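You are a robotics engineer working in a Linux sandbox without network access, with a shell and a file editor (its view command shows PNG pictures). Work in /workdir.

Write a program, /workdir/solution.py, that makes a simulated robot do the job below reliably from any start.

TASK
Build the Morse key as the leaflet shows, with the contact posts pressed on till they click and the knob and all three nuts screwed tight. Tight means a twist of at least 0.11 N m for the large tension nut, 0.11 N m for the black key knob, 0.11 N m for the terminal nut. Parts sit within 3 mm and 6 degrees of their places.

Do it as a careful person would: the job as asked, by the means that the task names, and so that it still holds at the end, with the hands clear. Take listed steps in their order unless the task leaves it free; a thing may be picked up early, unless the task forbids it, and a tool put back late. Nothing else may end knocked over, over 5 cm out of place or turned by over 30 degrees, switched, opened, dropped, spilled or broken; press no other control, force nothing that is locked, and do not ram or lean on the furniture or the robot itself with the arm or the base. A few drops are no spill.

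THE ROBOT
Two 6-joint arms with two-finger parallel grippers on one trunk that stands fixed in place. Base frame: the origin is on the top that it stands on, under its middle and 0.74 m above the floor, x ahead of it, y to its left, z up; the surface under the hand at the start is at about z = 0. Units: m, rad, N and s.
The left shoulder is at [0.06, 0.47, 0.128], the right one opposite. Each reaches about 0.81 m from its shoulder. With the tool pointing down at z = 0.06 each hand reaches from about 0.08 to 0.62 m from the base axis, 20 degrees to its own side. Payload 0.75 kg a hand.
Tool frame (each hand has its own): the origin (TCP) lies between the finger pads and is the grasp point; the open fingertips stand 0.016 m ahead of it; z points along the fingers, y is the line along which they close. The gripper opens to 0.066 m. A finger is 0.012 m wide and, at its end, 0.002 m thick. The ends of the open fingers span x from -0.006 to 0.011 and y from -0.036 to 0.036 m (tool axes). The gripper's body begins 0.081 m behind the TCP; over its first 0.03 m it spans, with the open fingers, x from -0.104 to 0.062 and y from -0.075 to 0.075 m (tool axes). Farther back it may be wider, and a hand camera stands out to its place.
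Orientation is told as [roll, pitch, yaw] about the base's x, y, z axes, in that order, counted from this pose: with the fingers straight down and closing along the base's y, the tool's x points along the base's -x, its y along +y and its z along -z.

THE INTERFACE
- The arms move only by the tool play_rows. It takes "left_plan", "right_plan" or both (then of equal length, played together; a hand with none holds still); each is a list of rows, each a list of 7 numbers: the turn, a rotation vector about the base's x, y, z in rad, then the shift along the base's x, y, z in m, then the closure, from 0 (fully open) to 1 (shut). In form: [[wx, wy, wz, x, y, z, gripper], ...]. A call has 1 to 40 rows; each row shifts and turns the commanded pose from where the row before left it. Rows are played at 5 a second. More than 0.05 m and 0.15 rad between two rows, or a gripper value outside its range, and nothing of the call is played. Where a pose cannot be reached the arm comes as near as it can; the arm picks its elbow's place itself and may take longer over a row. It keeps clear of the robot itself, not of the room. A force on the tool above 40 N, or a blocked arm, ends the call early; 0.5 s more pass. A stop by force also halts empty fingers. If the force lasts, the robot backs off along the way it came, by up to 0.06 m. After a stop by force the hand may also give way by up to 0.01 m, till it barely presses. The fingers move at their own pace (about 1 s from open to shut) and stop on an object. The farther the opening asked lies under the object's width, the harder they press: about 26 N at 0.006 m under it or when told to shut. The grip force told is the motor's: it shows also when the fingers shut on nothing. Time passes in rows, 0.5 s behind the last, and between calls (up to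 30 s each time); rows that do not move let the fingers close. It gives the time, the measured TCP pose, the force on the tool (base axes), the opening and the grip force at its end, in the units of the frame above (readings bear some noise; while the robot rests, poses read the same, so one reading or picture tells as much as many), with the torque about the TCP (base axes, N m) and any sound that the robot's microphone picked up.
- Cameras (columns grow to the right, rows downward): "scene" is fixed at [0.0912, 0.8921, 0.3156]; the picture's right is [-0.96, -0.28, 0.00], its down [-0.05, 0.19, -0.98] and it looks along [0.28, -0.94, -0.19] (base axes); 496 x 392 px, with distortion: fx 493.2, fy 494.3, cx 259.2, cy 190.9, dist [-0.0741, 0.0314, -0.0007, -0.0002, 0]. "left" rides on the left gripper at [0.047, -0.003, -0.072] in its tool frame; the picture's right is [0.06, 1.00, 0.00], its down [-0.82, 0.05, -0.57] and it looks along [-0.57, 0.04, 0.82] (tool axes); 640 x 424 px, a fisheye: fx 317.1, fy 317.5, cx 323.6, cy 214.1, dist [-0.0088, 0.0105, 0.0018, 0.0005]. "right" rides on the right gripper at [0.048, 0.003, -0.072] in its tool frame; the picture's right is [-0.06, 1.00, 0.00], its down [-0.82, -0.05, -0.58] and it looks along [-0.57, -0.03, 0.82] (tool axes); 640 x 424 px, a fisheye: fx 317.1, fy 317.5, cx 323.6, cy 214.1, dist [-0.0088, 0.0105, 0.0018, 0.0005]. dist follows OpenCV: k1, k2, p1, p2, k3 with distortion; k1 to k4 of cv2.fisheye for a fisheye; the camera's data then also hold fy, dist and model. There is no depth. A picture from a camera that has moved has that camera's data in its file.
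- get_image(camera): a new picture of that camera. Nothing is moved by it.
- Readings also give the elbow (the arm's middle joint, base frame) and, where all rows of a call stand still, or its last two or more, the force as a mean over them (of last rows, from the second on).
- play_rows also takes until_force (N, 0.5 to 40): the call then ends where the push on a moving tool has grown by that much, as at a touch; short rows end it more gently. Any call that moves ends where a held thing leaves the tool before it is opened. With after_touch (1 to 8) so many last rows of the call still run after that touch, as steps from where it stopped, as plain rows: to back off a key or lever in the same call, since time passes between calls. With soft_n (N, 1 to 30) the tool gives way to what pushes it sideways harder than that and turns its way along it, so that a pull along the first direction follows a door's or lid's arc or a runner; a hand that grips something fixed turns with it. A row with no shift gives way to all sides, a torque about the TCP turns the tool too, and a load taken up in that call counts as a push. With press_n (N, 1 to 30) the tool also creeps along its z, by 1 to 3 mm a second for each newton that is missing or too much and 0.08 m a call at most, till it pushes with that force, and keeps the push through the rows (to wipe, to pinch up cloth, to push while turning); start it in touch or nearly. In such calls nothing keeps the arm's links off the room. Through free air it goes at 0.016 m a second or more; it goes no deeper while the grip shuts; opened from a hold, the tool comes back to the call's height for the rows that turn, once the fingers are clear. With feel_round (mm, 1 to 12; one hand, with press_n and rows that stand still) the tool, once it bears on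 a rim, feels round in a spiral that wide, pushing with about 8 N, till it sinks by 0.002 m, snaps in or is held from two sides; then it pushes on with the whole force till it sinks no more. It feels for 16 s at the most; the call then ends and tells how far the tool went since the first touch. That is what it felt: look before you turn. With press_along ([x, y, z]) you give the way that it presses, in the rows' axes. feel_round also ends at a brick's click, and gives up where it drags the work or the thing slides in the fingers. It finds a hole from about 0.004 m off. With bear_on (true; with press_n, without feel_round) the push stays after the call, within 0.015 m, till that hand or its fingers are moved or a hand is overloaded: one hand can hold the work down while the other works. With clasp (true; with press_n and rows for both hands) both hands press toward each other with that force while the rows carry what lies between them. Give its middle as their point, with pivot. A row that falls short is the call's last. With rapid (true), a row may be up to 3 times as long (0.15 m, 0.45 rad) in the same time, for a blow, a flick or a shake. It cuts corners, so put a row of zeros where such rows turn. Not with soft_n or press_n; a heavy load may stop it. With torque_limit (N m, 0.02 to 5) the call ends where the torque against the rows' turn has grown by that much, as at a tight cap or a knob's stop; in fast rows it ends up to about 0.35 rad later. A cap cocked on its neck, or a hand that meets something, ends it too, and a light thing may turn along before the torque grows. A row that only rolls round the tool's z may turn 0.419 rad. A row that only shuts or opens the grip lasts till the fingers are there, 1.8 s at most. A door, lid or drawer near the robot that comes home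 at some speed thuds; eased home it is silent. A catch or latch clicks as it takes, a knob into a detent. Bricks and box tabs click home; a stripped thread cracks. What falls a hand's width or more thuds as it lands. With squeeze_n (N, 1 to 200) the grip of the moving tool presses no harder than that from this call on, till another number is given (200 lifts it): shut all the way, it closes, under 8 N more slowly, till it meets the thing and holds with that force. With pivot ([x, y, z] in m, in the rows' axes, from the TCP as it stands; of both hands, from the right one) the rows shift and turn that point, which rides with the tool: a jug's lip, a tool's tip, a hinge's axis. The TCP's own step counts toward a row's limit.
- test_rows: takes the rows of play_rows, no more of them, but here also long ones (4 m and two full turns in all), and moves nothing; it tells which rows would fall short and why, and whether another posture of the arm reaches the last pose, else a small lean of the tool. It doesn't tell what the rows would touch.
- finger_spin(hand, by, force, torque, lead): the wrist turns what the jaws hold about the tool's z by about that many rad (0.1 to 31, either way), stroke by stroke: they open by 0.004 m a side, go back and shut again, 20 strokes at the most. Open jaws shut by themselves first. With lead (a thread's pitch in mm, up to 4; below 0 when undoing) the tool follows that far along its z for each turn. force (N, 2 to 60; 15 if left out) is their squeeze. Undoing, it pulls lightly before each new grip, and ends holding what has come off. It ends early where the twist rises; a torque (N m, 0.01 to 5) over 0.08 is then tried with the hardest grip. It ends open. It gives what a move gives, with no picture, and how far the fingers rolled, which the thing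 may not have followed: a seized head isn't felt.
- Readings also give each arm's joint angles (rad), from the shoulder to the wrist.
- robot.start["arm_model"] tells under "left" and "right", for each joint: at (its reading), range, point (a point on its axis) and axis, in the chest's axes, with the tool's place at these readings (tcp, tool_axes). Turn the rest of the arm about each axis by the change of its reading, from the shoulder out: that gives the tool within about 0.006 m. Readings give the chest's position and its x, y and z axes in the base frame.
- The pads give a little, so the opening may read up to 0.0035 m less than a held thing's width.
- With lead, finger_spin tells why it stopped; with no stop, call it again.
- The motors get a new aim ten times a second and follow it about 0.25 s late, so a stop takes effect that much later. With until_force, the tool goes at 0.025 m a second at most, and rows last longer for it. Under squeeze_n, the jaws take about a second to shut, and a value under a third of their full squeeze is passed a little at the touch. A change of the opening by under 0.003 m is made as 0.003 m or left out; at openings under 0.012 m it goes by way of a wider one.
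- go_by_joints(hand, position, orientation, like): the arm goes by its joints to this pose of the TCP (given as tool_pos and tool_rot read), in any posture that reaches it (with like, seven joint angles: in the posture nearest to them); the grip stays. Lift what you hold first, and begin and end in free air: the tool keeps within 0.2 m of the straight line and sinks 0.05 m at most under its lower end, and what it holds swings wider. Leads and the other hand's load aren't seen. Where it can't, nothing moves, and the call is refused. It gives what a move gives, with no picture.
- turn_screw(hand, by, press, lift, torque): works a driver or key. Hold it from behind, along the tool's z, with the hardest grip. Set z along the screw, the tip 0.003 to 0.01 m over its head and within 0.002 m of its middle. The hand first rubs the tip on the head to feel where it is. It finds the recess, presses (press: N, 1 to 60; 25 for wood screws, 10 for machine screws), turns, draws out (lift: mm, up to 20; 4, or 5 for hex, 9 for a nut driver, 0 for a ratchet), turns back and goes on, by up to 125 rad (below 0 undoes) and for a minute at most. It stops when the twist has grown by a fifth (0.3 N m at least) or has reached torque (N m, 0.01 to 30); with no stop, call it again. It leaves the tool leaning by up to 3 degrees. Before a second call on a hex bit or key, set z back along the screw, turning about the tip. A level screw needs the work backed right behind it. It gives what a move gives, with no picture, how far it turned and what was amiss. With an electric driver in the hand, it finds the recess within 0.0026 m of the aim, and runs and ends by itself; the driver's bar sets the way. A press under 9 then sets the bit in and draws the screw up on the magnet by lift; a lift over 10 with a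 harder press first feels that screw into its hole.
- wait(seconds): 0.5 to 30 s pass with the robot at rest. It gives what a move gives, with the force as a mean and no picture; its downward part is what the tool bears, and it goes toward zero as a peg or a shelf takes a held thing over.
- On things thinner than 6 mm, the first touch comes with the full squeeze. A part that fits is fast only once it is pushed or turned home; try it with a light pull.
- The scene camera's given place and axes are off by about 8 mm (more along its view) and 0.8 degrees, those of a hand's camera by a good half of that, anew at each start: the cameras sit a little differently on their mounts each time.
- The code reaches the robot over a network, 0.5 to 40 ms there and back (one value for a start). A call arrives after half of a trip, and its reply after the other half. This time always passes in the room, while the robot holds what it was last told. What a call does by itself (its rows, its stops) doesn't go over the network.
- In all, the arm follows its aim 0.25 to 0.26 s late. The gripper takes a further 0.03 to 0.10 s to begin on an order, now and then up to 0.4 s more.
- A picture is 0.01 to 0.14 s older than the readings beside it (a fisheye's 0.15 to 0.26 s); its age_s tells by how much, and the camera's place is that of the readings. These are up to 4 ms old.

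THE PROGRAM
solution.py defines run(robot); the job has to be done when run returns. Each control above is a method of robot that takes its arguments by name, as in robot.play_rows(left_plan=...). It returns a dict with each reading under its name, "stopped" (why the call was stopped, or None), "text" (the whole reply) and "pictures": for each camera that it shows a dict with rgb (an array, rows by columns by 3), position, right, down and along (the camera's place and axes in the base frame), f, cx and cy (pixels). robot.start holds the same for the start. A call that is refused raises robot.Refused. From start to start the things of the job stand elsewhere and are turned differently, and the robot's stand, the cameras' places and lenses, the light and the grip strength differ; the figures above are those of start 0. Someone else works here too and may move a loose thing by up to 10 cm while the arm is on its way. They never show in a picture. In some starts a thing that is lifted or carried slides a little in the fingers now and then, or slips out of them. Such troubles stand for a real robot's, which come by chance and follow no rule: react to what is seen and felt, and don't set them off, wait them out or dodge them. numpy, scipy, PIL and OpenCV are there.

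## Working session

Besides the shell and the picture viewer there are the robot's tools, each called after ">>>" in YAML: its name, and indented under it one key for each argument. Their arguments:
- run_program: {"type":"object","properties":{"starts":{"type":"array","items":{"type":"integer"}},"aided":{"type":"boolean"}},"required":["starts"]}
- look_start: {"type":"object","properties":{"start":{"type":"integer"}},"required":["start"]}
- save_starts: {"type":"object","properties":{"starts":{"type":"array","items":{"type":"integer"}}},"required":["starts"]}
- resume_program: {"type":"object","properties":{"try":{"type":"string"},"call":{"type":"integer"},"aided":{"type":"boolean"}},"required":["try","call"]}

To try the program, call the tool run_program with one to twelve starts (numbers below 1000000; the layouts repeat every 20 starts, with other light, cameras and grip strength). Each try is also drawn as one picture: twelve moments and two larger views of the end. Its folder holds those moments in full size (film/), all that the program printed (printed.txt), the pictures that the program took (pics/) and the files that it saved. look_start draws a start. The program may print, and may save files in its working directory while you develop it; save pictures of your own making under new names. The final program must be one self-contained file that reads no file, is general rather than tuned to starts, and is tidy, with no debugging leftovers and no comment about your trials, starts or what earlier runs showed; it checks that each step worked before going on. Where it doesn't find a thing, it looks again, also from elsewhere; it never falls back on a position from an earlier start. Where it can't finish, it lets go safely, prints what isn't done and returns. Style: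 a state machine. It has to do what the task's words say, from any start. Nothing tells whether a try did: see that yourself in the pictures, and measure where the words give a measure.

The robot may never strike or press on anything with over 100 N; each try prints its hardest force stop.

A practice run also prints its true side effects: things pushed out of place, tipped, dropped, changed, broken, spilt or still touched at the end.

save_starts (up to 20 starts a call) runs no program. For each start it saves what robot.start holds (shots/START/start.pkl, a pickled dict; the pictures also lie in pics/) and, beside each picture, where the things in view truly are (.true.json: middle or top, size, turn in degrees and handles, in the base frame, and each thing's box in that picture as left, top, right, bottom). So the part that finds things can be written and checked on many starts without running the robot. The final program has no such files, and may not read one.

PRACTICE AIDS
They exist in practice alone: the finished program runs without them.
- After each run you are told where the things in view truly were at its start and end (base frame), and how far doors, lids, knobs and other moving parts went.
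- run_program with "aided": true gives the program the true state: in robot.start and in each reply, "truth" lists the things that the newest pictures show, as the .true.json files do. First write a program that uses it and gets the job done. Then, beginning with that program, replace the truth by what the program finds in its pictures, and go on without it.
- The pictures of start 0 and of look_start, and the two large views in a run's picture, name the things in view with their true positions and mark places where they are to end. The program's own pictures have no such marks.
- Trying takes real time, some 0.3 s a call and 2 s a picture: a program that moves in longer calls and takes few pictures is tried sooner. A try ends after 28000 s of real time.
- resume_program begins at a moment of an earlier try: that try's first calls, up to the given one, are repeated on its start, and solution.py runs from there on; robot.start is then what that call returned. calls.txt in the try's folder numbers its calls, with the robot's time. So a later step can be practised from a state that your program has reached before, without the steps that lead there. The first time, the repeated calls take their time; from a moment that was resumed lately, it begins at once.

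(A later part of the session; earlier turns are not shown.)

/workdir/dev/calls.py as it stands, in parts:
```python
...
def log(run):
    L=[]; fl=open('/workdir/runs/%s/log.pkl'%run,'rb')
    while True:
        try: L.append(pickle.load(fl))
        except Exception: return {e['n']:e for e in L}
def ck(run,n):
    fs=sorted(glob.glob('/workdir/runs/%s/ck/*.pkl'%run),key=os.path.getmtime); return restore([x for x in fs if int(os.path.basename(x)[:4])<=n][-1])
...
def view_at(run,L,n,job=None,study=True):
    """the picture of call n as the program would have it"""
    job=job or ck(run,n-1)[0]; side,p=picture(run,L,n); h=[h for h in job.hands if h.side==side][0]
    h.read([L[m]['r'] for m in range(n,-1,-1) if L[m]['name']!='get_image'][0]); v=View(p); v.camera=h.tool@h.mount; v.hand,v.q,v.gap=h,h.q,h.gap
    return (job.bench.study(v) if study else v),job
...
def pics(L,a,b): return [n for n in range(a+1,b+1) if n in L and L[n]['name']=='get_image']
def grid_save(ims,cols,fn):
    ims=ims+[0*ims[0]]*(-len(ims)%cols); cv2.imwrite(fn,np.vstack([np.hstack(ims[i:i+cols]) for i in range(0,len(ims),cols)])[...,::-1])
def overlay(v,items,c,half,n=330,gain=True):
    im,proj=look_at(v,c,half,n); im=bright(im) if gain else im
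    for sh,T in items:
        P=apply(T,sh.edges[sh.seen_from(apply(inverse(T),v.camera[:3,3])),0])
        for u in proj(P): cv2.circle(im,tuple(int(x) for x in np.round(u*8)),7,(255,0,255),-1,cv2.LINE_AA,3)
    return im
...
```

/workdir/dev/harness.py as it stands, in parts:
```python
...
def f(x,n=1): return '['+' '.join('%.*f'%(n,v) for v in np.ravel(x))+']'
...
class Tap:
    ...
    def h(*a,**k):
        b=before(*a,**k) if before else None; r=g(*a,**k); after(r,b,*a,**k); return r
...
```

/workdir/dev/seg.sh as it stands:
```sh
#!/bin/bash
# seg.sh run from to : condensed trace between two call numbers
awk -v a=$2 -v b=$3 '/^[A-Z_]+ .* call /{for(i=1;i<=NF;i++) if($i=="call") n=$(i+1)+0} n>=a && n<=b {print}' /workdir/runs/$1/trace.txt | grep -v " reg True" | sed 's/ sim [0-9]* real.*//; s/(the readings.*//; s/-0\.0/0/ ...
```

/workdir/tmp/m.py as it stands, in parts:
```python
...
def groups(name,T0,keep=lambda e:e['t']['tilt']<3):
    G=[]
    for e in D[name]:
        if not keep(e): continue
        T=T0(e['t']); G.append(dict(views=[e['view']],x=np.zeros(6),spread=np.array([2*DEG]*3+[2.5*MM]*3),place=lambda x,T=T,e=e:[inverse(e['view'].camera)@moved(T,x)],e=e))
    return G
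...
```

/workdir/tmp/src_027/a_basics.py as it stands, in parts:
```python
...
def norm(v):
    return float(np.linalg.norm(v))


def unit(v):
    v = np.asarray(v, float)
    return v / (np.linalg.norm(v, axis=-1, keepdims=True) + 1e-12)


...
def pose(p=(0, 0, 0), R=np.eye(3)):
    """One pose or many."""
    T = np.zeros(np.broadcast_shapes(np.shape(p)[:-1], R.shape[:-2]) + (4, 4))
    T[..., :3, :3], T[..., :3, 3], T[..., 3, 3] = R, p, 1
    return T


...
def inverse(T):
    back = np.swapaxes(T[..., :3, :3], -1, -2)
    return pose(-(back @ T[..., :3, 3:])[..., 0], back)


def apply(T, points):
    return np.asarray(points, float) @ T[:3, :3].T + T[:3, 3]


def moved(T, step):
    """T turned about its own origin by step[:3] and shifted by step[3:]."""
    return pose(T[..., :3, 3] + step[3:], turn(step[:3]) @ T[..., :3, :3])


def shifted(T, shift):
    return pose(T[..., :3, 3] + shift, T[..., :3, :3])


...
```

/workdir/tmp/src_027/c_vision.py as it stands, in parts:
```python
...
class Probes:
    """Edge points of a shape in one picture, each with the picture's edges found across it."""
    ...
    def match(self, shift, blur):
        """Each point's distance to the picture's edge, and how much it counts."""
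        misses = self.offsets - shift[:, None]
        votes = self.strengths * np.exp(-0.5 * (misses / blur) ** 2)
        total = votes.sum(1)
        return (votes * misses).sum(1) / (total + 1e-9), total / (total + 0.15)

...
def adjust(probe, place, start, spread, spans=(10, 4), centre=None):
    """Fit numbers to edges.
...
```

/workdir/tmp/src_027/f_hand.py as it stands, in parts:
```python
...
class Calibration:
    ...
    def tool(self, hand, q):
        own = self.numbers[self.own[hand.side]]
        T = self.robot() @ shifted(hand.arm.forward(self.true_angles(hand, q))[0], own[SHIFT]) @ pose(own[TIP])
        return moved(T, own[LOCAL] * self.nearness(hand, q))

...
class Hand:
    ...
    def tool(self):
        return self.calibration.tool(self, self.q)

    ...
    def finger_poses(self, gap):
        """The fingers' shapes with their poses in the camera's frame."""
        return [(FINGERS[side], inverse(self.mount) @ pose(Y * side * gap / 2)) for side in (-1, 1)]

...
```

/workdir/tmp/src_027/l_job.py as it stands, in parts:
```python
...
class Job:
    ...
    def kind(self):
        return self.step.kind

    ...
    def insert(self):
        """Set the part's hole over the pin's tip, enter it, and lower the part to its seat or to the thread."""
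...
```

View /workdir/runs/027_start70/film.png

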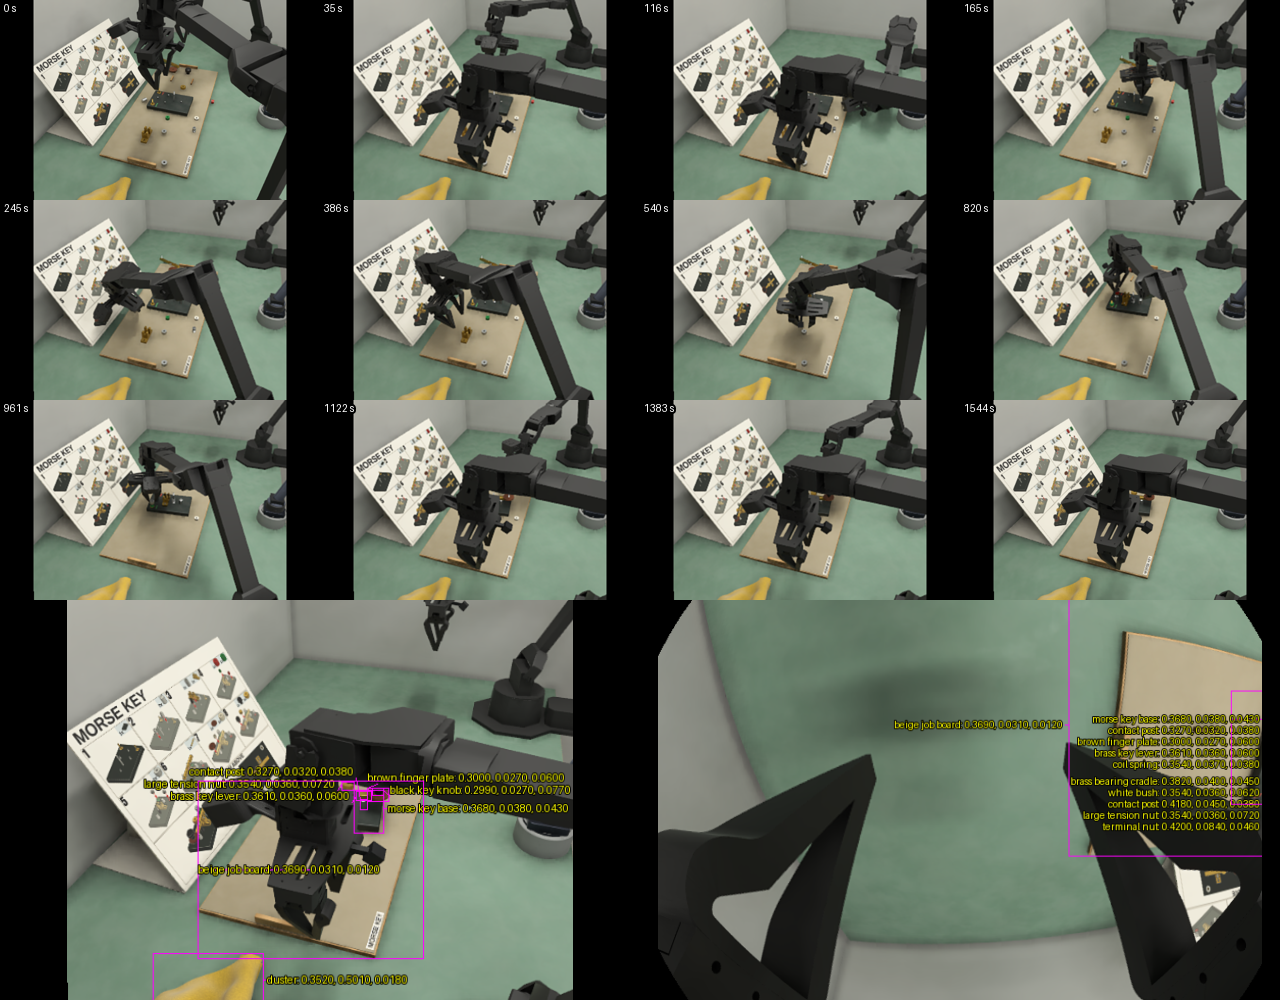

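View /workdir/start0/pics/000_right.png

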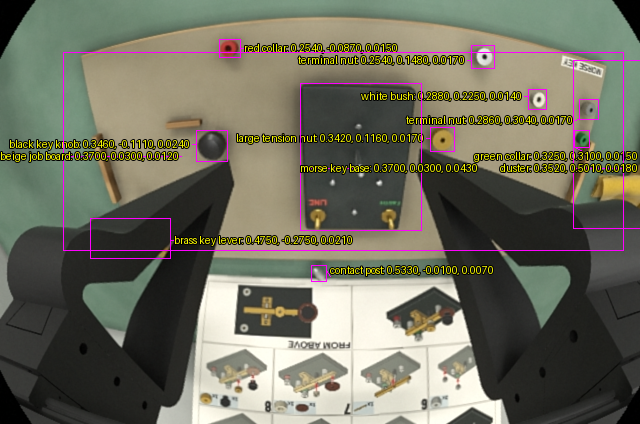

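```bash
cd /workdir; dev/seg.sh 027_start60 440 500 | cut -c1-700; dev/seg.sh 027_start70 470 530 | cut -c1-420
```

```text
TIGHTEN nut call 446: fit nut 0.79 [0 -0.1 0 -0.9 -1.1 -0.2] true [62 -30 46] t0 y146; settle 7 [0.3 -0.5 0.1 0.1 -1.4 4.3]; settle 2 [0.8 -0.2 0.1 -1.0 0.7 -0.3]; grip 15.9 33.4; !!459 stopped in row 2 (left hand): the held thing left the tool; the commanded pose is now the measured one; roll 0.41 tw 01 gap 0 [-1.2 -0.6 5.3] at 6.31 lag 0;
TIGHTEN nut call 461: fit nut 0.75 [-0.1 0.2 0 -1.6 -0.7 -0.2] true [63 -34 46] t0 y144; settle 5 [-0.2 -0.6 0 0 -0.2 -0.3]; grip 16.0 32.9; roll 0.41 tw 0.12 gap 16.5 [0.3 -0.1 1.1] at 6.37 lag 15;
TIGHTEN nut call 472: fit nut 0.75 [-0.1 0.3 0 -1.8 -0.5 -0.2] true [63 -34 46] t0 y144; settle 7 [-0.9 -0.8 0.1 -1.0 1.0 -5.6]; settle 1 [-1.0 -0.9 0.1 -0.9 0.6 1.0]; grip 15.9 32.7; roll 0.41 tw 0.30 gap 15.5 [-1.8 -0.4 -0.5] at 6.43 lag 28;
CHECK nut call 487: sight 0.66 [-0.1 0.2 0 -0.4 -0.1 -0.2] [64.8 -34.2 46.3] t0 d29 true [63 -34 46] t0 y143;
INSPECT nut call 489: review True nut 1.05 [-116.1 119.0 16.5] t0 d-11 true [-116 118 17] t0 y58;
PLAN nut call 493: plan Lfit 0(0,0>0);
PICK nut call 493: #495 reg False [0 0 0 0 0 0] base [5.1 1.2 1.4]; confirm 0.92 [-115.4 118.5 16.5] t0 d36 by [0.7 -0.6 0] true [-116 118 17] t0 y58; settle 5 [-0.3 0.1 0.1 0.6 -0.6 -0.4]; grip 15.6 33.1;

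TIGHTEN nut call 491: fit nut 0.72 [0.1 0 0 0.1 0.1 0] true [62 -28 46] t0 y128; settle 7 [-1.5 -0.9 0.1 0.9 -0.9 1.5]; grip 15.9 21.8; roll 0.41 tw 0.13 gap 16.5 [-1.5 -0.4 -0.6] at 6.06 lag 18;
TIGHTEN nut call 504: fit nut 0.76 [0 -0.1 0 0.1 0 0] true [62 -28 46] t0 y121; settle 7 [-1.2 -0.5 0 0 0.5 -2.1]; grip 16.5 21.9; roll 0.41 tw 0.17 gap 15.9 [0.4 0.5 -1.8] at 6.12 lag 13;
TIGHTEN nut call 517: fit nut 0.74 [-0.1 0.1 0 0 0 0] true [62 -28 46] t0 y120; settle 7 [-1.3 -0.2 -0.1 -0.5 0.8 2.9]; settle 2 [-1.5 -0.4 0 0.3 0 -0.7]; grip 15.9 22.9; roll 0.41 tw 0.14 gap 15.9 [-0.1 0.8 -0.2] at 6.18 lag 15;
```

```bash
cd /workdir; for s in 45 52 53 67; do grep -A32 "^INSERT post" runs/027_start$s/trace.txt | awk '/^INSERT/{p=1;printf "\n"} /^CHECK/{p=0} p&&/dip|lower|push|stir|heard/{sub(/^ */,""); printf "%s; ",$0}' | sed 's/-0\.0/0/g; s/ 0\.0/ 0/g' | cut -c1-800; done; dev/seg.sh 027_start41 192 225 | cut -c1-420
```

```text
push 2 [0.3 0.2 -0.3] F [-1.1, -0.8, 4.2]; dip 2 [-0.2 -0.1 0 -0.1 -0.3 2.5] F [-1.1, -0.8, 4.2]; stir 003 [0.2 -0.1 -5.0] F [3.9, 7.3, 4.3]; push 2 [0.2 0.3 -0.2] F [7.3, 12.6, 0]; push 2 [-0.2 -0.4 -0.1] F [1.8, 4.7, -1.9]; lower 3 [0.4 -0.3 -0.4 0 -0.8 1.8] F [1.8, 4.7, -1.9] ; push 3.5 [0 -0.1 0] F [3.9, 10.5, -0.6]; push 3.5 [0 -0.3 -0.4] F [4.7, 12.0, 2.9]; push 3.5 [0 0 -0.1] F [3.5, 7.7, 3.4]; push 3.5 [0.0 -0.1 0] F [2.3, 6.4, 5.3]; push 3.5 [-0.1 0 0] F [4.0, 8.9, 6.9]; push 3.5 [0 0 -0.1] F [6.8, 14.5, 8.9]; push 3.5 [0 0 -0.2] F [6.0, 13.8, 12.8]; push 3.5 [-0.3 -0.1 -0.4] F [9.1, 18.5, 18.6]; 
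push 2 [0.0 0 -0.3] F [0.7, 1.8, 4.6]; dip 2 [-0.7 0.5 0.1 -0.2 -0.1 0.8] F [0.7, 1.8, 4.6]; push 2 [0 0.1 -0.1] F [11.0, 13.9, 0]; push 2 [0 0 0] F [9.1, 11.4, -0.3]; lower 3 [0.3 -0.2 -0.2 -0.4 -0.1 1.9] F [9.1, 11.4, -0.3] ; push 3.5 [0.0 -0.1 -0.2] F [6.7, 7.9, 1.2]; push 3.5 [-0.3 -0.4 -0.7] F [11.7, 14.6, 6.4]; push 3.5 [0 0 -0.1] F [10.6, 13.3, 8.9]; push 3.5 [-0.1 -0.2 -0.3] F [6.9, 7.9, 8.4]; push 3.5 [0 0 0] F [9.0, 10.8, 10.2]; push 3.5 [0.0 -0.3 -0.4] F [11.5, 15.3, 14.5]; push 3.5 [-0.1 -0.1 -0.3] F [10.0, 11.6, 13.0]; push 3.5 [-0.1 -0.2 -0.2] F [7.5, 10.2, 14.2]; 

dip 1 [0.7 0.4 -0.1 0.3 0 0.6] F [-6.2, 8.3, 1.1]; push 2 [0.0 0 -1.2] F [9.2, -13.1, 0]; push 2 [0 0 -0.1] F [9.2, -13.4, 1.7]; lower 3 [0.1 -0.2 -0.1 0.3 -0.1 1.1] F [9.2, -13.4, 1.7] ; push 3.5 [0 0 0.1] F [0.0, 1.9, -1.7]; push 3.5 [0 0.1 -0.2] F [4.2, -5.2, 2.3]; push 3.5 [-0.1 0.1 0] F [2.8, -3.7, 3.2]; push 3.5 [-0.1 0.1 -0.1] F [5.8, -7.5, 5.3]; push 3.5 [0 0 0] F [-1.4, 3.1, 4.0]; push 3.5 [-0.1 0.3 -0.6] F [6.8, -8.3, 11.4]; push 3.5 [0.0 0 0] F [5.3, -7.1, 12.6]; push 3.5 [-0.1 0.1 -0.5] F [5.9, -8.5, 14.7]; 
push 2 [0.0 0.1 -1.8] F [-13.8, 13.8, -1.5]; dip 2 [0.4 0.4 0 -0.5 0.6 -0.5] F [-13.8, 13.8, -1.5]; push 2 [0 0.1 0.1] F [18.0, -19.5, 0.5]; push 2 [-0.2 0.1 -0.2] F [-1.8, 1.0, -3.0]; lower 3 [-0.2 -0.2 -0.1 -0.5 0.5 1.1] F [-1.8, 1.0, -3.0] ; push 3.5 [-0.3 0.1 -0.3] F [16.8, -17.4, 3.2]; push 3.5 [0 0.4 -0.2] F [17.1, -17.2, 6.4]; push 3.5 [0.1 0 0.1] F [2.5, -1.7, 2.6]; push 3.5 [0 0 0.1] F [2.7, -1.8, 4.6]; push 3.5 [0.0 0 0] F [-3.7, 4.8, 3.5]; push 3.5 [0.0 0.1 0] F [-1.9, 2.2, 6.8]; push 3.5 [-0.1 0 -0.4] F [-4.5, 6.2, 9.3]; push 3.5 [0.0 0.1 -0.1] F [-7.0, 7.2, 11.2]; 

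push 2 [0.1 0.3 -0.2] F [-0.5, -1.6, 6.3]; dip 2 [-0.3 0.2 0.3 -0.9 -0.5 3.1] F [-0.5, -1.6, 6.3]; stir 003 [0.7 0.4 -5.2] F [5.4, 11.4, 5.6]; push 2 [0 0.1 -0.1] F [10.8, 24.1, 1.5]; push 2 [0 -0.1 0] F [5.2, 16.3, -1.3]; lower 3 [0.4 0.1 0 -0.1 -0.3 2.1] F [5.2, 16.3, -1.3] ; push 3.5 [0 -0.3 -0.2] F [4.8, 12.4, 2.4]; push 3.5 [-0.1 -0.2 -0.2] F [6.8, 19.2, 5.1]; push 3.5 [0.0 -0.1 -0.1] F [2.0, 7.0, 2.4]; push 3.5 [-0.1 0 -0.6] F [10.0, 23.5, 10.7]; push 3.5 [-0.1 0 0] F [9.3, 20.9, 12.3]; push 3.5 [0 -0.1 -0.2] F [4.2, 10.0, 9.5]; push 3.5 [-0.1 0 0.1] F [0.0, 1.0, 8.8]; push 3.5 [0.0 0 -0.1] F [2.0, 6.9, 13.4]; 
push 2 [0.1 -0.2 -0.5] F [-9.0, 13.5, 0.9]; dip 2 [0.5 0.3 0.1 -0.5 0.4 1.9] F [-9.0, 13.5, 0.9]; push 2 [0 0 -0.4] F [5.3, -9.8, -1.6]; push 2 [0.1 -0.1 -1.8] F [12.5, -19.0, 1.4]; lower 3 [-0.4 0.1 0.1 -0.1 -0.3 1.4] F [12.5, -19.0, 1.4] ; push 3.5 [0.0 0.1 -0.1] F [7.8, -13.7, -0.1]; push 3.5 [0 0.1 0] F [8.3, -13.2, 2.5]; push 3.5 [-0.1 0.1 -0.3] F [8.8, -14.9, 6.3]; push 3.5 [-0.4 0.2 -0.4] F [11.6, -19.3, 9.0]; push 3.5 [-0.2 0.1 -0.1] F [2.8, -6.4, 5.1]; push 3.5 [-0.1 0.1 0] F [-3.2, 2.5, 4.6]; push 3.5 [-0.1 0.2 -0.3] F [1.3, -3.8, 11.1]; push 3.5 [0 0 0] F [6.0, -9.4, 14.4]; 

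push 2 [0.0 -0.1 -0.2] F [2.3, -2.3, 5.5]; dip 2 [-0.3 0.2 0 0.2 0.2 1.2] F [2.3, -2.3, 5.5]; push 2 [0 -0.1 -0.5] F [-5.0, 9.4, 6.6]; push 2 [0 -0.5 -0.2] F [-2.1, 3.3, 9.1]; lower 3 [0 -0.2 0.1 0.2 -0.6 1.2] F [-2.1, 3.3, 9.1] ; push 3.5 [0.0 0 -0.2] F [3.6, -3.9, 13.6]; push 3.5 [0.0 0 -0.1] F [-4.0, 7.7, 14.5]; !!91 heard: snap; push 3.5 [-0.2 0.4 -1.0] F [0.2, 1.1, 17.6]; 
dip 1 [0.6 0.4 0 -0.5 0 -0.3] F [-14.1, 16.1, -0.7]; push 2 [0 0.1 -0.3] F [8.0, -10.7, 0.3]; push 2 [-0.2 0.4 0.1] F [16.4, -19.1, 3.4]; lower 3 [-0.4 0.1 0 -0.6 0.9 1.2] F [16.4, -19.1, 3.4] ; push 3.5 [0 0 -0.1] F [13.6, -16.6, 6.7]; push 3.5 [0.0 0 0.3] F [-10.4, 11.0, -6.1]; push 3.5 [-0.1 0.1 0.1] F [-6.2, 3.8, 0.4]; push 3.5 [-0.2 0.2 -0.6] F [5.9, -7.7, 7.6]; push 3.5 [0.0 0.1 0] F [-3.3, 3.6, 6.9]; push 3.5 [0.0 0 -0.1] F [-4.0, 3.3, 8.3]; push 3.5 [0 0.1 -0.1] F [6.2, -7.3, 12.8]; push 3.5 [-0.1 0.5 -0.8] F [13.8, -16.2, 18.9]; 

INSPECT spring call 193: review True spring 1.05 [-22.6 -166.3 19.9] t0 d97 true [-23 -166 20] t0 y11;
PLAN spring call 197: plan Rfit 1.0(0,0>0);
PICK spring call 197: confirm 0.98 [-22.8 -166.7 19.8] t0 d-16 by [-0.2 -0.4 -0.1] true [-23 -166 20] t0 y11; settle 2 [0 0.2 -0.1 -0.2 0 0.7]; grip 10.9 33.0;
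CARRY spring call 204: held 0.57 [1.2 -32.1 0.2 -1.1 0 0.3] gap 10.9 [-14.3 1.4 95.9] t32 d-152 true [-16 1 96] t0 y-7; plan_on Rstand 8.7(1,-32>-32)@0,-90; SETBACK the coil spring slid in the fingers;
CARRY spring call 206: held 0.58 [-1.8 29.2 -0.6 -1.3 -0.4 3.1] gap 10.9 [0.4 -90.0 28.4] t29 d36 true [0 -90 33] t32 y-2; plan_on Rfit 1.0(0,-3>-3); SETBACK the coil spring slid in the fingers;
CARRY spring call 208: held 0.60 [2.1 -15.6 0.3 -0.9 -0.1 2.3] gap 10.9 [-11.9 -0.6 95.0] t16 d-118 true [-15 -3 100] t3 y32; plan_on Rfit 0(1,-18>-18); SETBACK the coil spring slid in the fingers;
CARRY spring call 210: held 0.60 [-0.2 -15.0 -0.1 -1.9 0.3 -3.7] gap 10.9 [-14.8 4.0 99.7] t15 d-98 true [-16 -1 103] t18 y41; plan_on Rstand 8.7(1,-33>-33)@0,-90; SETBACK the coil spring slid in the fingers;
CARRY spring call 212: held 0.62 [0.1 1.7 0 -0.3 0.1 0.9] gap 10.9 [-0.8 -89.1 30.4] t1 d47 true [-3 -92 36] t33 y-2;
SET_DOWN spring call 214: settle 1 [0.2 -0.3 0 0.1 0.1 1.1]; dip 1 [-0.4 0.2 0 -0.9 -0.7 0.3] F [-6.2, -6.7, 1.3];
SURVEY spring call 220: stock 1 lever 1.06 [68 -295]; cradle 1.02 [122 208]; plate 1.17 [62 -241]; knob 0.95 [-27 -242]; cradle 0.71 [-63 439]; tnut 1.14 [-27 -115]; nut 0.99 [-104 259]; nut 1.0;
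```

```bash
cd /workdir; cat > dev/swings.py <<'E'
"""swings.py NNN...: held-part fits with a large change or a wrong tilt."""
import sys,re,glob,numpy as np
n=0
for fn in sorted(x for r in sys.argv[1:] for x in glob.glob('/workdir/runs/%s_*/trace.txt'%r)):
    for l in open(fn):
        m=re.match(r'([A-Z_]+) (\w*) call (\d+)',l)
        if m: st=m.groups()
        m=re.match(r'   held (\S+) \[(.*?)\] gap \S+ \[(.*?)\] t(\d+) d\S+ true \[(.*?)\] t(\d+)',l)
        if m:
            n+=1; ch=np.array(m[2].split(),float); e=np.array(m[3].split(),float)-np.array(m[5].split(),float); t,tt=int(m[4]),int(m[6])
            dt=min(abs(t-tt),abs(180-t-tt)) if st[1] in('spring','red','green','bush','plate') else abs(t-tt)
            if np.linalg.norm(ch[:3])>7 or np.linalg.norm(ch[3:])>4 or dt>7: print(fn.split('/')[3],*st,m[1],'change',ch[:3].round().astype(int),ch[3:].round().astype(int),'t',t,tt,'WRONG' if dt>6 else '',e.round().astype(int))
print(n)
E
python dev/swings.py 023 024 027
```

```text
023_start21 CARRY post 360 0.58 change [0 0 0] [0 0 0] t 0 180 WRONG [0 2 2]
023_start21 CARRY post 377 0.43 change [0 5 0] [-1  0  6] t 5 180 WRONG [-2  1 -6]
023_start21 CARRY post 379 0.48 change [ 1 -3  0] [-1  0  2] t 3 175 WRONG [ 4  0 -7]
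023_start21 INSERT post 381 0.48 change [0 0 0] [-1  0  2] t 0 178 WRONG [  4   0 -10]
023_start21 INSERT spring 550 0.55 change [  0 -11   0] [ 0  0 -2] t 12 2 WRONG [1 1 1]
023_start22 INSERT spring 194 0.56 change [  1 -30   0] [-1  0  2] t 30 1 WRONG [ 1  0 -2]
023_start22 INSERT spring 205 0.52 change [-2 30 -1] [-1  0  3] t 30 30  [ 0 -1 -6]
023_start27 CARRY post 41 0.63 change [ 0 -4  0] [0 0 0] t 3 179 WRONG [1 0 4]
023_start27 CARRY post 60 0.62 change [0 1 0] [ 0  0 -2] t 1 180 WRONG [1 2 1]
023_start27 INSERT post 62 0.66 change [0 0 0] [0 0 0] t 1 179 WRONG [0 0 2]
023_start27 INSERT post 62 0.66 change [0 0 0] [0 0 0] t 0 179 WRONG [0 0 2]
023_start27 INSERT post 72 0.66 change [0 0 0] [0 0 0] t 0 180 WRONG [1 0 3]
023_start27 INSERT post 72 0.66 change [-1  1  0] [0 0 0] t 1 179 WRONG [1 0 2]
023_start27 INSERT post 88 0.69 change [0 0 0] [0 0 0] t 0 180 WRONG [1 0 2]
023_start27 INSERT post 88 0.67 change [0 0 0] [ 0  0 -1] t 0 180 WRONG [1 0 3]
023_start27 INSERT post 102 0.66 change [0 0 0] [0 0 0] t 0 180 WRONG [2 0 3]
023_start27 INSERT post 102 0.66 change [0 1 0] [0 0 0] t 1 179 WRONG [2 0 3]
023_start27 INSERT post 113 0.66 change [0 0 0] [0 0 0] t 0 180 WRONG [1 0 2]
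023_start27 INSERT post 113 0.67 change [0 1 0] [0 0 0] t 1 179 WRONG [ 3 -1  3]
023_start27 INSERT post 125 0.66 change [0 0 0] [0 0 0] t 1 179 WRONG [2 0 3]
023_start27 INSERT post 125 0.65 change [0 1 0] [ 0  0 -1] t 1 179 WRONG [ 2 -1  3]
023_start27 CARRY post 135 0.51 change [0 0 0] [0 0 0] t 0 180 WRONG [2 1 3]
023_start27 CARRY post 151 0.66 change [0 0 0] [ 0  0 -2] t 1 180 WRONG [2 1 2]
023_start27 INSERT post 153 0.67 change [0 0 0] [0 0 0] t 0 179 WRONG [2 0 2]
023_start27 INSERT post 153 0.67 change [0 0 0] [0 0 0] t 1 179 WRONG [2 0 2]
023_start27 INSERT post 167 0.66 change [0 0 0] [0 0 0] t 0 180 WRONG [2 0 3]
023_start27 INSERT post 167 0.64 change [0 1 0] [0 0 0] t 1 179 WRONG [2 0 3]
023_start27 INSERT post 181 0.65 change [0 0 0] [0 0 0] t 0 180 WRONG [2 1 3]
023_start27 INSERT post 181 0.64 change [0 0 0] [0 0 0] t 0 180 WRONG [2 0 3]
023_start27 INSERT post 195 0.65 change [0 0 0] [0 0 0] t 0 180 WRONG [2 0 3]
023_start27 INSERT post 195 0.64 change [0 2 0] [0 0 0] t 2 178 WRONG [ 2 -1  3]
023_start27 INSERT post 210 0.63 change [0 0 0] [0 0 0] t 1 179 WRONG [1 0 3]
023_start27 INSERT post 210 0.64 change [0 1 0] [0 0 0] t 1 179 WRONG [ 2 -1  3]
023_start27 INSERT post 220 0.67 change [0 0 0] [0 0 0] t 0 180 WRONG [2 0 4]
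023_start27 INSERT post 220 0.65 change [0 1 0] [0 0 0] t 1 179 WRONG [ 2 -1  3]
023_start27 CARRY post 230 0.51 change [0 0 0] [0 0 0] t 0 179 WRONG [2 1 3]
023_start27 CARRY post 244 0.50 change [1 0 0] [0 0 0] t 1 179 WRONG [0 0 1]
023_start27 INSERT post 246 0.59 change [0 0 0] [ 0  0 -1] t 0 180 WRONG [ 0 -1  2]
023_start27 INSERT post 246 0.40 change [-1 -1  0] [-1  0  6] t 1 178 WRONG [-2 -1 -4]
023_start27 INSERT post 255 0.47 change [0 0 0] [-1  0  1] t 0 179 WRONG [-3 -1 -6]
023_start29 INSERT spring 180 0.67 change [  0 -10   0] [ 0  0 -1] t 9 6  [0 0 0]
023_start29 INSERT green 296 0.66 change [ 0 11  0] [0 0 0] t 11 11  [ 0 -1  0]
023_start31 INSERT spring 215 0.54 change [  0 -32   0] [-1  0  1] t 32 1 WRONG [2 1 0]
023_start31 CARRY tnut 920 0.42 change [-1 -8 -1] [-4 -1  3] t 8 90 WRONG [-3  3 -2]
023_start31 CARRY tnut 922 0.36 change [ 0 -6  0] [0 0 0] t 96 8 WRONG [-1  2  4]
024_start35 CARRY nut 608 0.83 change [0 8 0] [1 0 0] t 8 1 WRONG [ 0 -1  2]
024_start39 CARRY red 264 0.63 change [0 7 1] [1 0 0] t 8 0 WRONG [0 1 0]
024_start39 CARRY red 284 0.65 change [0 8 1] [0 0 0] t 8 1 WRONG [-1  1  0]
027_start41 CARRY spring 204 0.57 change [  1 -32   0] [-1  0  0] t 32 0 WRONG [2 0 0]
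027_start41 CARRY spring 206 0.58 change [-2 29 -1] [-1  0  3] t 29 32  [ 0  0 -5]
027_start41 CARRY spring 208 0.60 change [  2 -16   0] [-1  0  2] t 16 3 WRONG [ 3  2 -5]
027_start41 CARRY spring 210 0.60 change [  0 -15   0] [-2  0 -4] t 15 18  [ 1  5 -3]
027_start41 CARRY spring 212 0.62 change [0 2 0] [0 0 1] t 1 33 WRONG [ 2  3 -6]
027_start45 CARRY tnut 805 0.30 change [  0 -35   0] [-3  0  3] t 36 92 WRONG [ 4  1 -1]
027_start58 CARRY red 312 0.46 change [  0 -31   0] [0 0 3] t 31 90 WRONG [ 1 -2  0]
027_start58 CARRY red 314 0.67 change [  2 -41   0] [-1  0  5] t 41 59 WRONG [ 4  0 -4]
027_start58 CARRY red 316 0.80 change [ 0 -2  0] [ 1  0 -2] t 2 18 WRONG [ 0 -1 -2]
027_start58 INSERT red 318 0.75 change [-1  0  0] [ 1  0 -2] t 1 16 WRONG [ 0 -1 -1]
027_start68 CARRY plate 608 0.76 change [  0 -15   0] [0 0 0] t 15 16  [-1 -1  0]
1260
```

```bash
cd /workdir; cat > /tmp/v.py <<'E'
import sys; sys.path.insert(0,'/workdir/dev')
from calls import *
ims=[]
for run,a in [('027_start41',204),('023_start22',194),('023_start31',215),('023_start21',550),('027_start58',312),('027_start45',805),('027_start68',608),('027_start41',206)]:
    L=log(run); job,_=ck(run,a); n=pics(L,a,a+20)[0]
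    v,job=view_at(run,L,n,job,study=False); h=v.hand; kind=job.kind; held=job.held
    pads, camera, fingers = pose(PADS), inverse(h.mount), h.finger_poses(v.gap)
    down, sight = -h.tool[2, :3] * (1, 0, 1), unit(apply(held, kind.middle) - h.mount[:3, 3])
    moved_by = lambda x: shifted(moved(pads, x[:6]), x[6] * down) @ inverse(pads) @ held
    place = lambda x: [camera @ shifted(moved_by(x), x[7] * sight)]
    probe = lambda poses, span: [Probes(v, kind.shape, poses[0], span, any_contrast, fingers)]
    out=[]
    for swing, slide in [(0, 0), (0, 4), (15, 0), (-15, 0), (15, 4), (-15, 4), (32, 2), (-32, 2)]:
        step, _, support = adjust(probe, place, np.r_[Y * swing * DEG, 0, 0, 0, slide * MM, 0], HELD_SPREAD, (14, 8, 4))
        out.append('%d:%.2f(%d)'%(step[1]/DEG,support[0].sum()/(len(support[0])+3),len(support[0])))
    print(run,a,*out)
    ims.append(overlay(v,[(kind.shape,h.tool@held)],apply(h.tool@held,kind.middle),max(.022,kind.radius*1.3)))
grid_save(ims,4,'/workdir/tmp/a.png')
E
python /tmp/v.py; dev/seg.sh 027_start58 270 330 | cut -c1-330;  dev/seg.sh 027_start45 750 830 | cut -c1-330
```

```text
027_start41 204 0:0.56(92) -1:0.50(93) 3:0.57(91) -11:0.57(92) 7:0.47(82) -11:0.47(91) 35:0.41(89) -32:0.61(88)
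023_start22 194 0:0.60(88) 0:0.61(89) 5:0.55(88) -11:0.50(84) 5:0.54(87) -19:0.54(87) 28:0.42(90) -29:0.55(84)
023_start31 215 1:0.52(88) 0:0.54(88) 2:0.52(88) -16:0.50(88) 16:0.49(80) -13:0.50(87) 27:0.39(84) -32:0.58(80)
023_start21 550 0:0.53(87) 0:0.51(87) 0:0.51(88) -11:0.59(90) 10:0.43(89) -18:0.49(88) 18:0.47(89) -35:0.46(85)
027_start58 312 6:0.40(63) -8:0.30(70) 14:0.30(36) -3:0.35(64) 13:0.18(38) -27:0.44(69) 39:0.31(69) -31:0.50(70)
027_start45 805 -5:0.28(70) -1:0.31(69) 14:0.28(47) -22:0.31(70) 13:0.32(47) -21:0.32(70) 34:0.27(73) -35:0.34(68)
027_start68 608 -15:0.76(105) -15:0.77(104) 1:0.43(112) -17:0.78(80) 9:0.41(112) -17:0.78(79) 29:0.34(111) -30:0.73(78)
027_start41 206 -8:0.48(91) -8:0.52(91) 20:0.52(92) -16:0.53(86) 20:0.51(92) -17:0.56(92) 29:0.62(92) -27:0.47(93)

CHECK spring call 273: sight 0.63 [0 -0.3 0 -0.6 1.0 -1.1] [-14.1 0.8 37.3] t0 d175 true [-15 1 38] t180 y22;
INSPECT cradle call 275: review True cradle 1.06 [36.5 -93.4 26.5] t0 d99 true [36 -93 27] t0 y9;
PLAN cradle call 279: plan Rfit 0.1(0,0>0);
PICK cradle call 279: confirm 1.09 [36.5 -93.5 26.5] t0 d99 by [0 -0.1 0] true [36 -93 27] t0 y9; settle 1 [0.7 0.3 -0.1 -0.7 0.3 -0.5]; grip 29.7 27.3;
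CARRY cradle call 285: held 0.58 [0 0.3 0 0 -0.1 -0.8] gap 29.7 [15.8 -0.1 68.3] t0 d-0 true [16 0 68] t0 y-90;
INSERT cradle call 287: settle 2 [-0.3 0.2 -0.2 0.2 -0.1 -0.9]; held 0.58 [0 0 0.1 0.1 0 -0.1] gap 29.7 [14.4 0.4 57.7] t0 d-0 true [14 0 57] t0 y-90; settle 1 [-0.3 0.3 -0.2 0.1 0.2 -0.3]; push 2 [-0.5 -0.8 -2.8] F [0.3, -0.8, 3.8]; dip 2 [-0.5 0.5 -0.2 0 0 0.7] F [0.3, -0.8, 3.8]; lower 1 [-0.1 0.1 0 0 0.2 -0.2] F [4.6, 4.9, 1
CHECK cradle call 299: sight 0.65 [-0.1 -0.7 0 -0.1 0.3 -0.2] [14.4 0 44.7] t1 d-0 true [14 0 45] t0 y-90;
INSPECT red call 301: review True red 0.58 [-138.2 -61.0 17.5] t90 d122 true [-137 -62 15] t0 y14;
PLAN red call 305: plan Rstand 10.6(0,-36>54)@-84,-90;
PICK red call 305: confirm 0.40 [-135.4 -64.2 17.5] t90 d-54 by [2.6 -3.3 0] true [-137 -62 15] t0 y14; settle 2 [0.1 0.4 0.4 0.6 0.7 0.3]; grip 12.9 26.5;
CARRY red call 312: held 0.46 [0.3 -31.4 -0.2 0 -0.5 3.0] gap 12.9 [-82.9 -89.5 24.5] t31 d160 true [-84 -87 25] t90 y71; plan_on Rfit 0.1(0,-67>22); SETBACK the red collar slid in the fingers;
CARRY red call 314: held 0.67 [1.5 -41.4 -0.1 -0.9 -0.3 5.4] gap 12.9 [61.5 -36.8 62.6] t41 d-153 true [58 -37 67] t59 y109; plan_on Rfit 0(0,-108>-18); SETBACK the red collar slid in the fingers;
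CARRY red call 316: held 0.80 [0.3 -1.6 0.2 0.9 0.2 -1.9] gap 12.9 [59.8 -38.2 70.7] t2 d-144 true [60 -37 73] t18 y118;
INSERT red call 318: settle 0 [-0.1 0.3 0.1 -0.3 -0.9 0.1]; held 0.75 [-0.7 0.1 -0.1 0.9 0.4 -1.9] gap 12.9 [58.3 -39.3 60.9] t1 d-19 true [58 -38 62] t16 y119; settle 7 [-0.7 0.3 0 0.6 0.5 0.1]; push 2 [0 0 -0.3] F [-10.1, -9.0, 4.0]; dip 2 [-0.7 0.3 -0.1 0.7 0.4 3.1] F [-10.1, -9.0, 4.0]; stir 003 [-0.5 -1.1 -3.7] F [-4.4, -4.

INSPECT tnut call 751: review True tnut 1.21 [-135.5 10.7 16.5] t0 d-96 true [-136 11 17] t0 y28;
PLAN tnut call 755: plan Rfit 0(0,0>0);
PICK tnut call 755: confirm 1.15 [-135.6 11.2 16.5] t0 d-82 by [-0.1 0.5 0] true [-136 11 17] t0 y28; settle 4 [-0.3 0.2 0 0 -0.2 0.7]; grip 20.6 31.0; !!765 stopped in row 3 (right hand): the held thing left the tool; the commanded pose is now the measured one;
CARRY tnut call 765: SETBACK the large tension nut slipped from the fingers;
SURVEY tnut call 766: stock 1 tnut 0.45 [-84 437]; knob 0.91 [134 -246]; tnut 1.18 [-135 6];
INSPECT tnut call 791: review True tnut 0.57 [-136.4 11.6 20.8] t90 d-87 true [-137 6 17] t0 y18;
PLAN tnut call 795: plan Rstand 12.8(0,53>-36)@-112,90;
PICK tnut call 795: confirm 0.56 [-135.8 4.8 21.0] t90 d-82 by [0 -6.8 0.2] true [-137 6 17] t0 y18; settle 4 [0.3 0 -0.4 0.5 -0.1 0.3]; grip 19.9 31.5;
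CARRY tnut call 805: held 0.30 [0.3 -35.0 0.4 -2.6 0.3 3.2] gap 19.9 [-112.0 91.7 25.3] t36 d179 true [-116 91 26] t92 y-90;
SET_DOWN tnut call 807: settle 3 [1.1 0 -0.4 -1.2 1.0 4.2]; push 2 [0 0 0] F [-5.0, -11.3, 13.4]; dip 2 [0.9 0.1 -0.1 -1.2 0.9 8.0] F [-5.0, -11.3, 13.4];
INSPECT tnut call 816: review True tnut 1.14 [-117.8 94.2 20.8] t90 d0 true [-117 95 20] t90 y-89;
PLAN tnut call 820: plan Lstand 10.1(0,-41>48)@-112,90;
PICK tnut call 820: confirm 0.77 [-116.7 95.5 20.8] t90 d1 by [1.0 1.2 0] true [-117 95 20] t90 y-89; settle 7 [0 -0.5 0.1 0.3 0.4 0.7]; grip 20.8 31.0;
```

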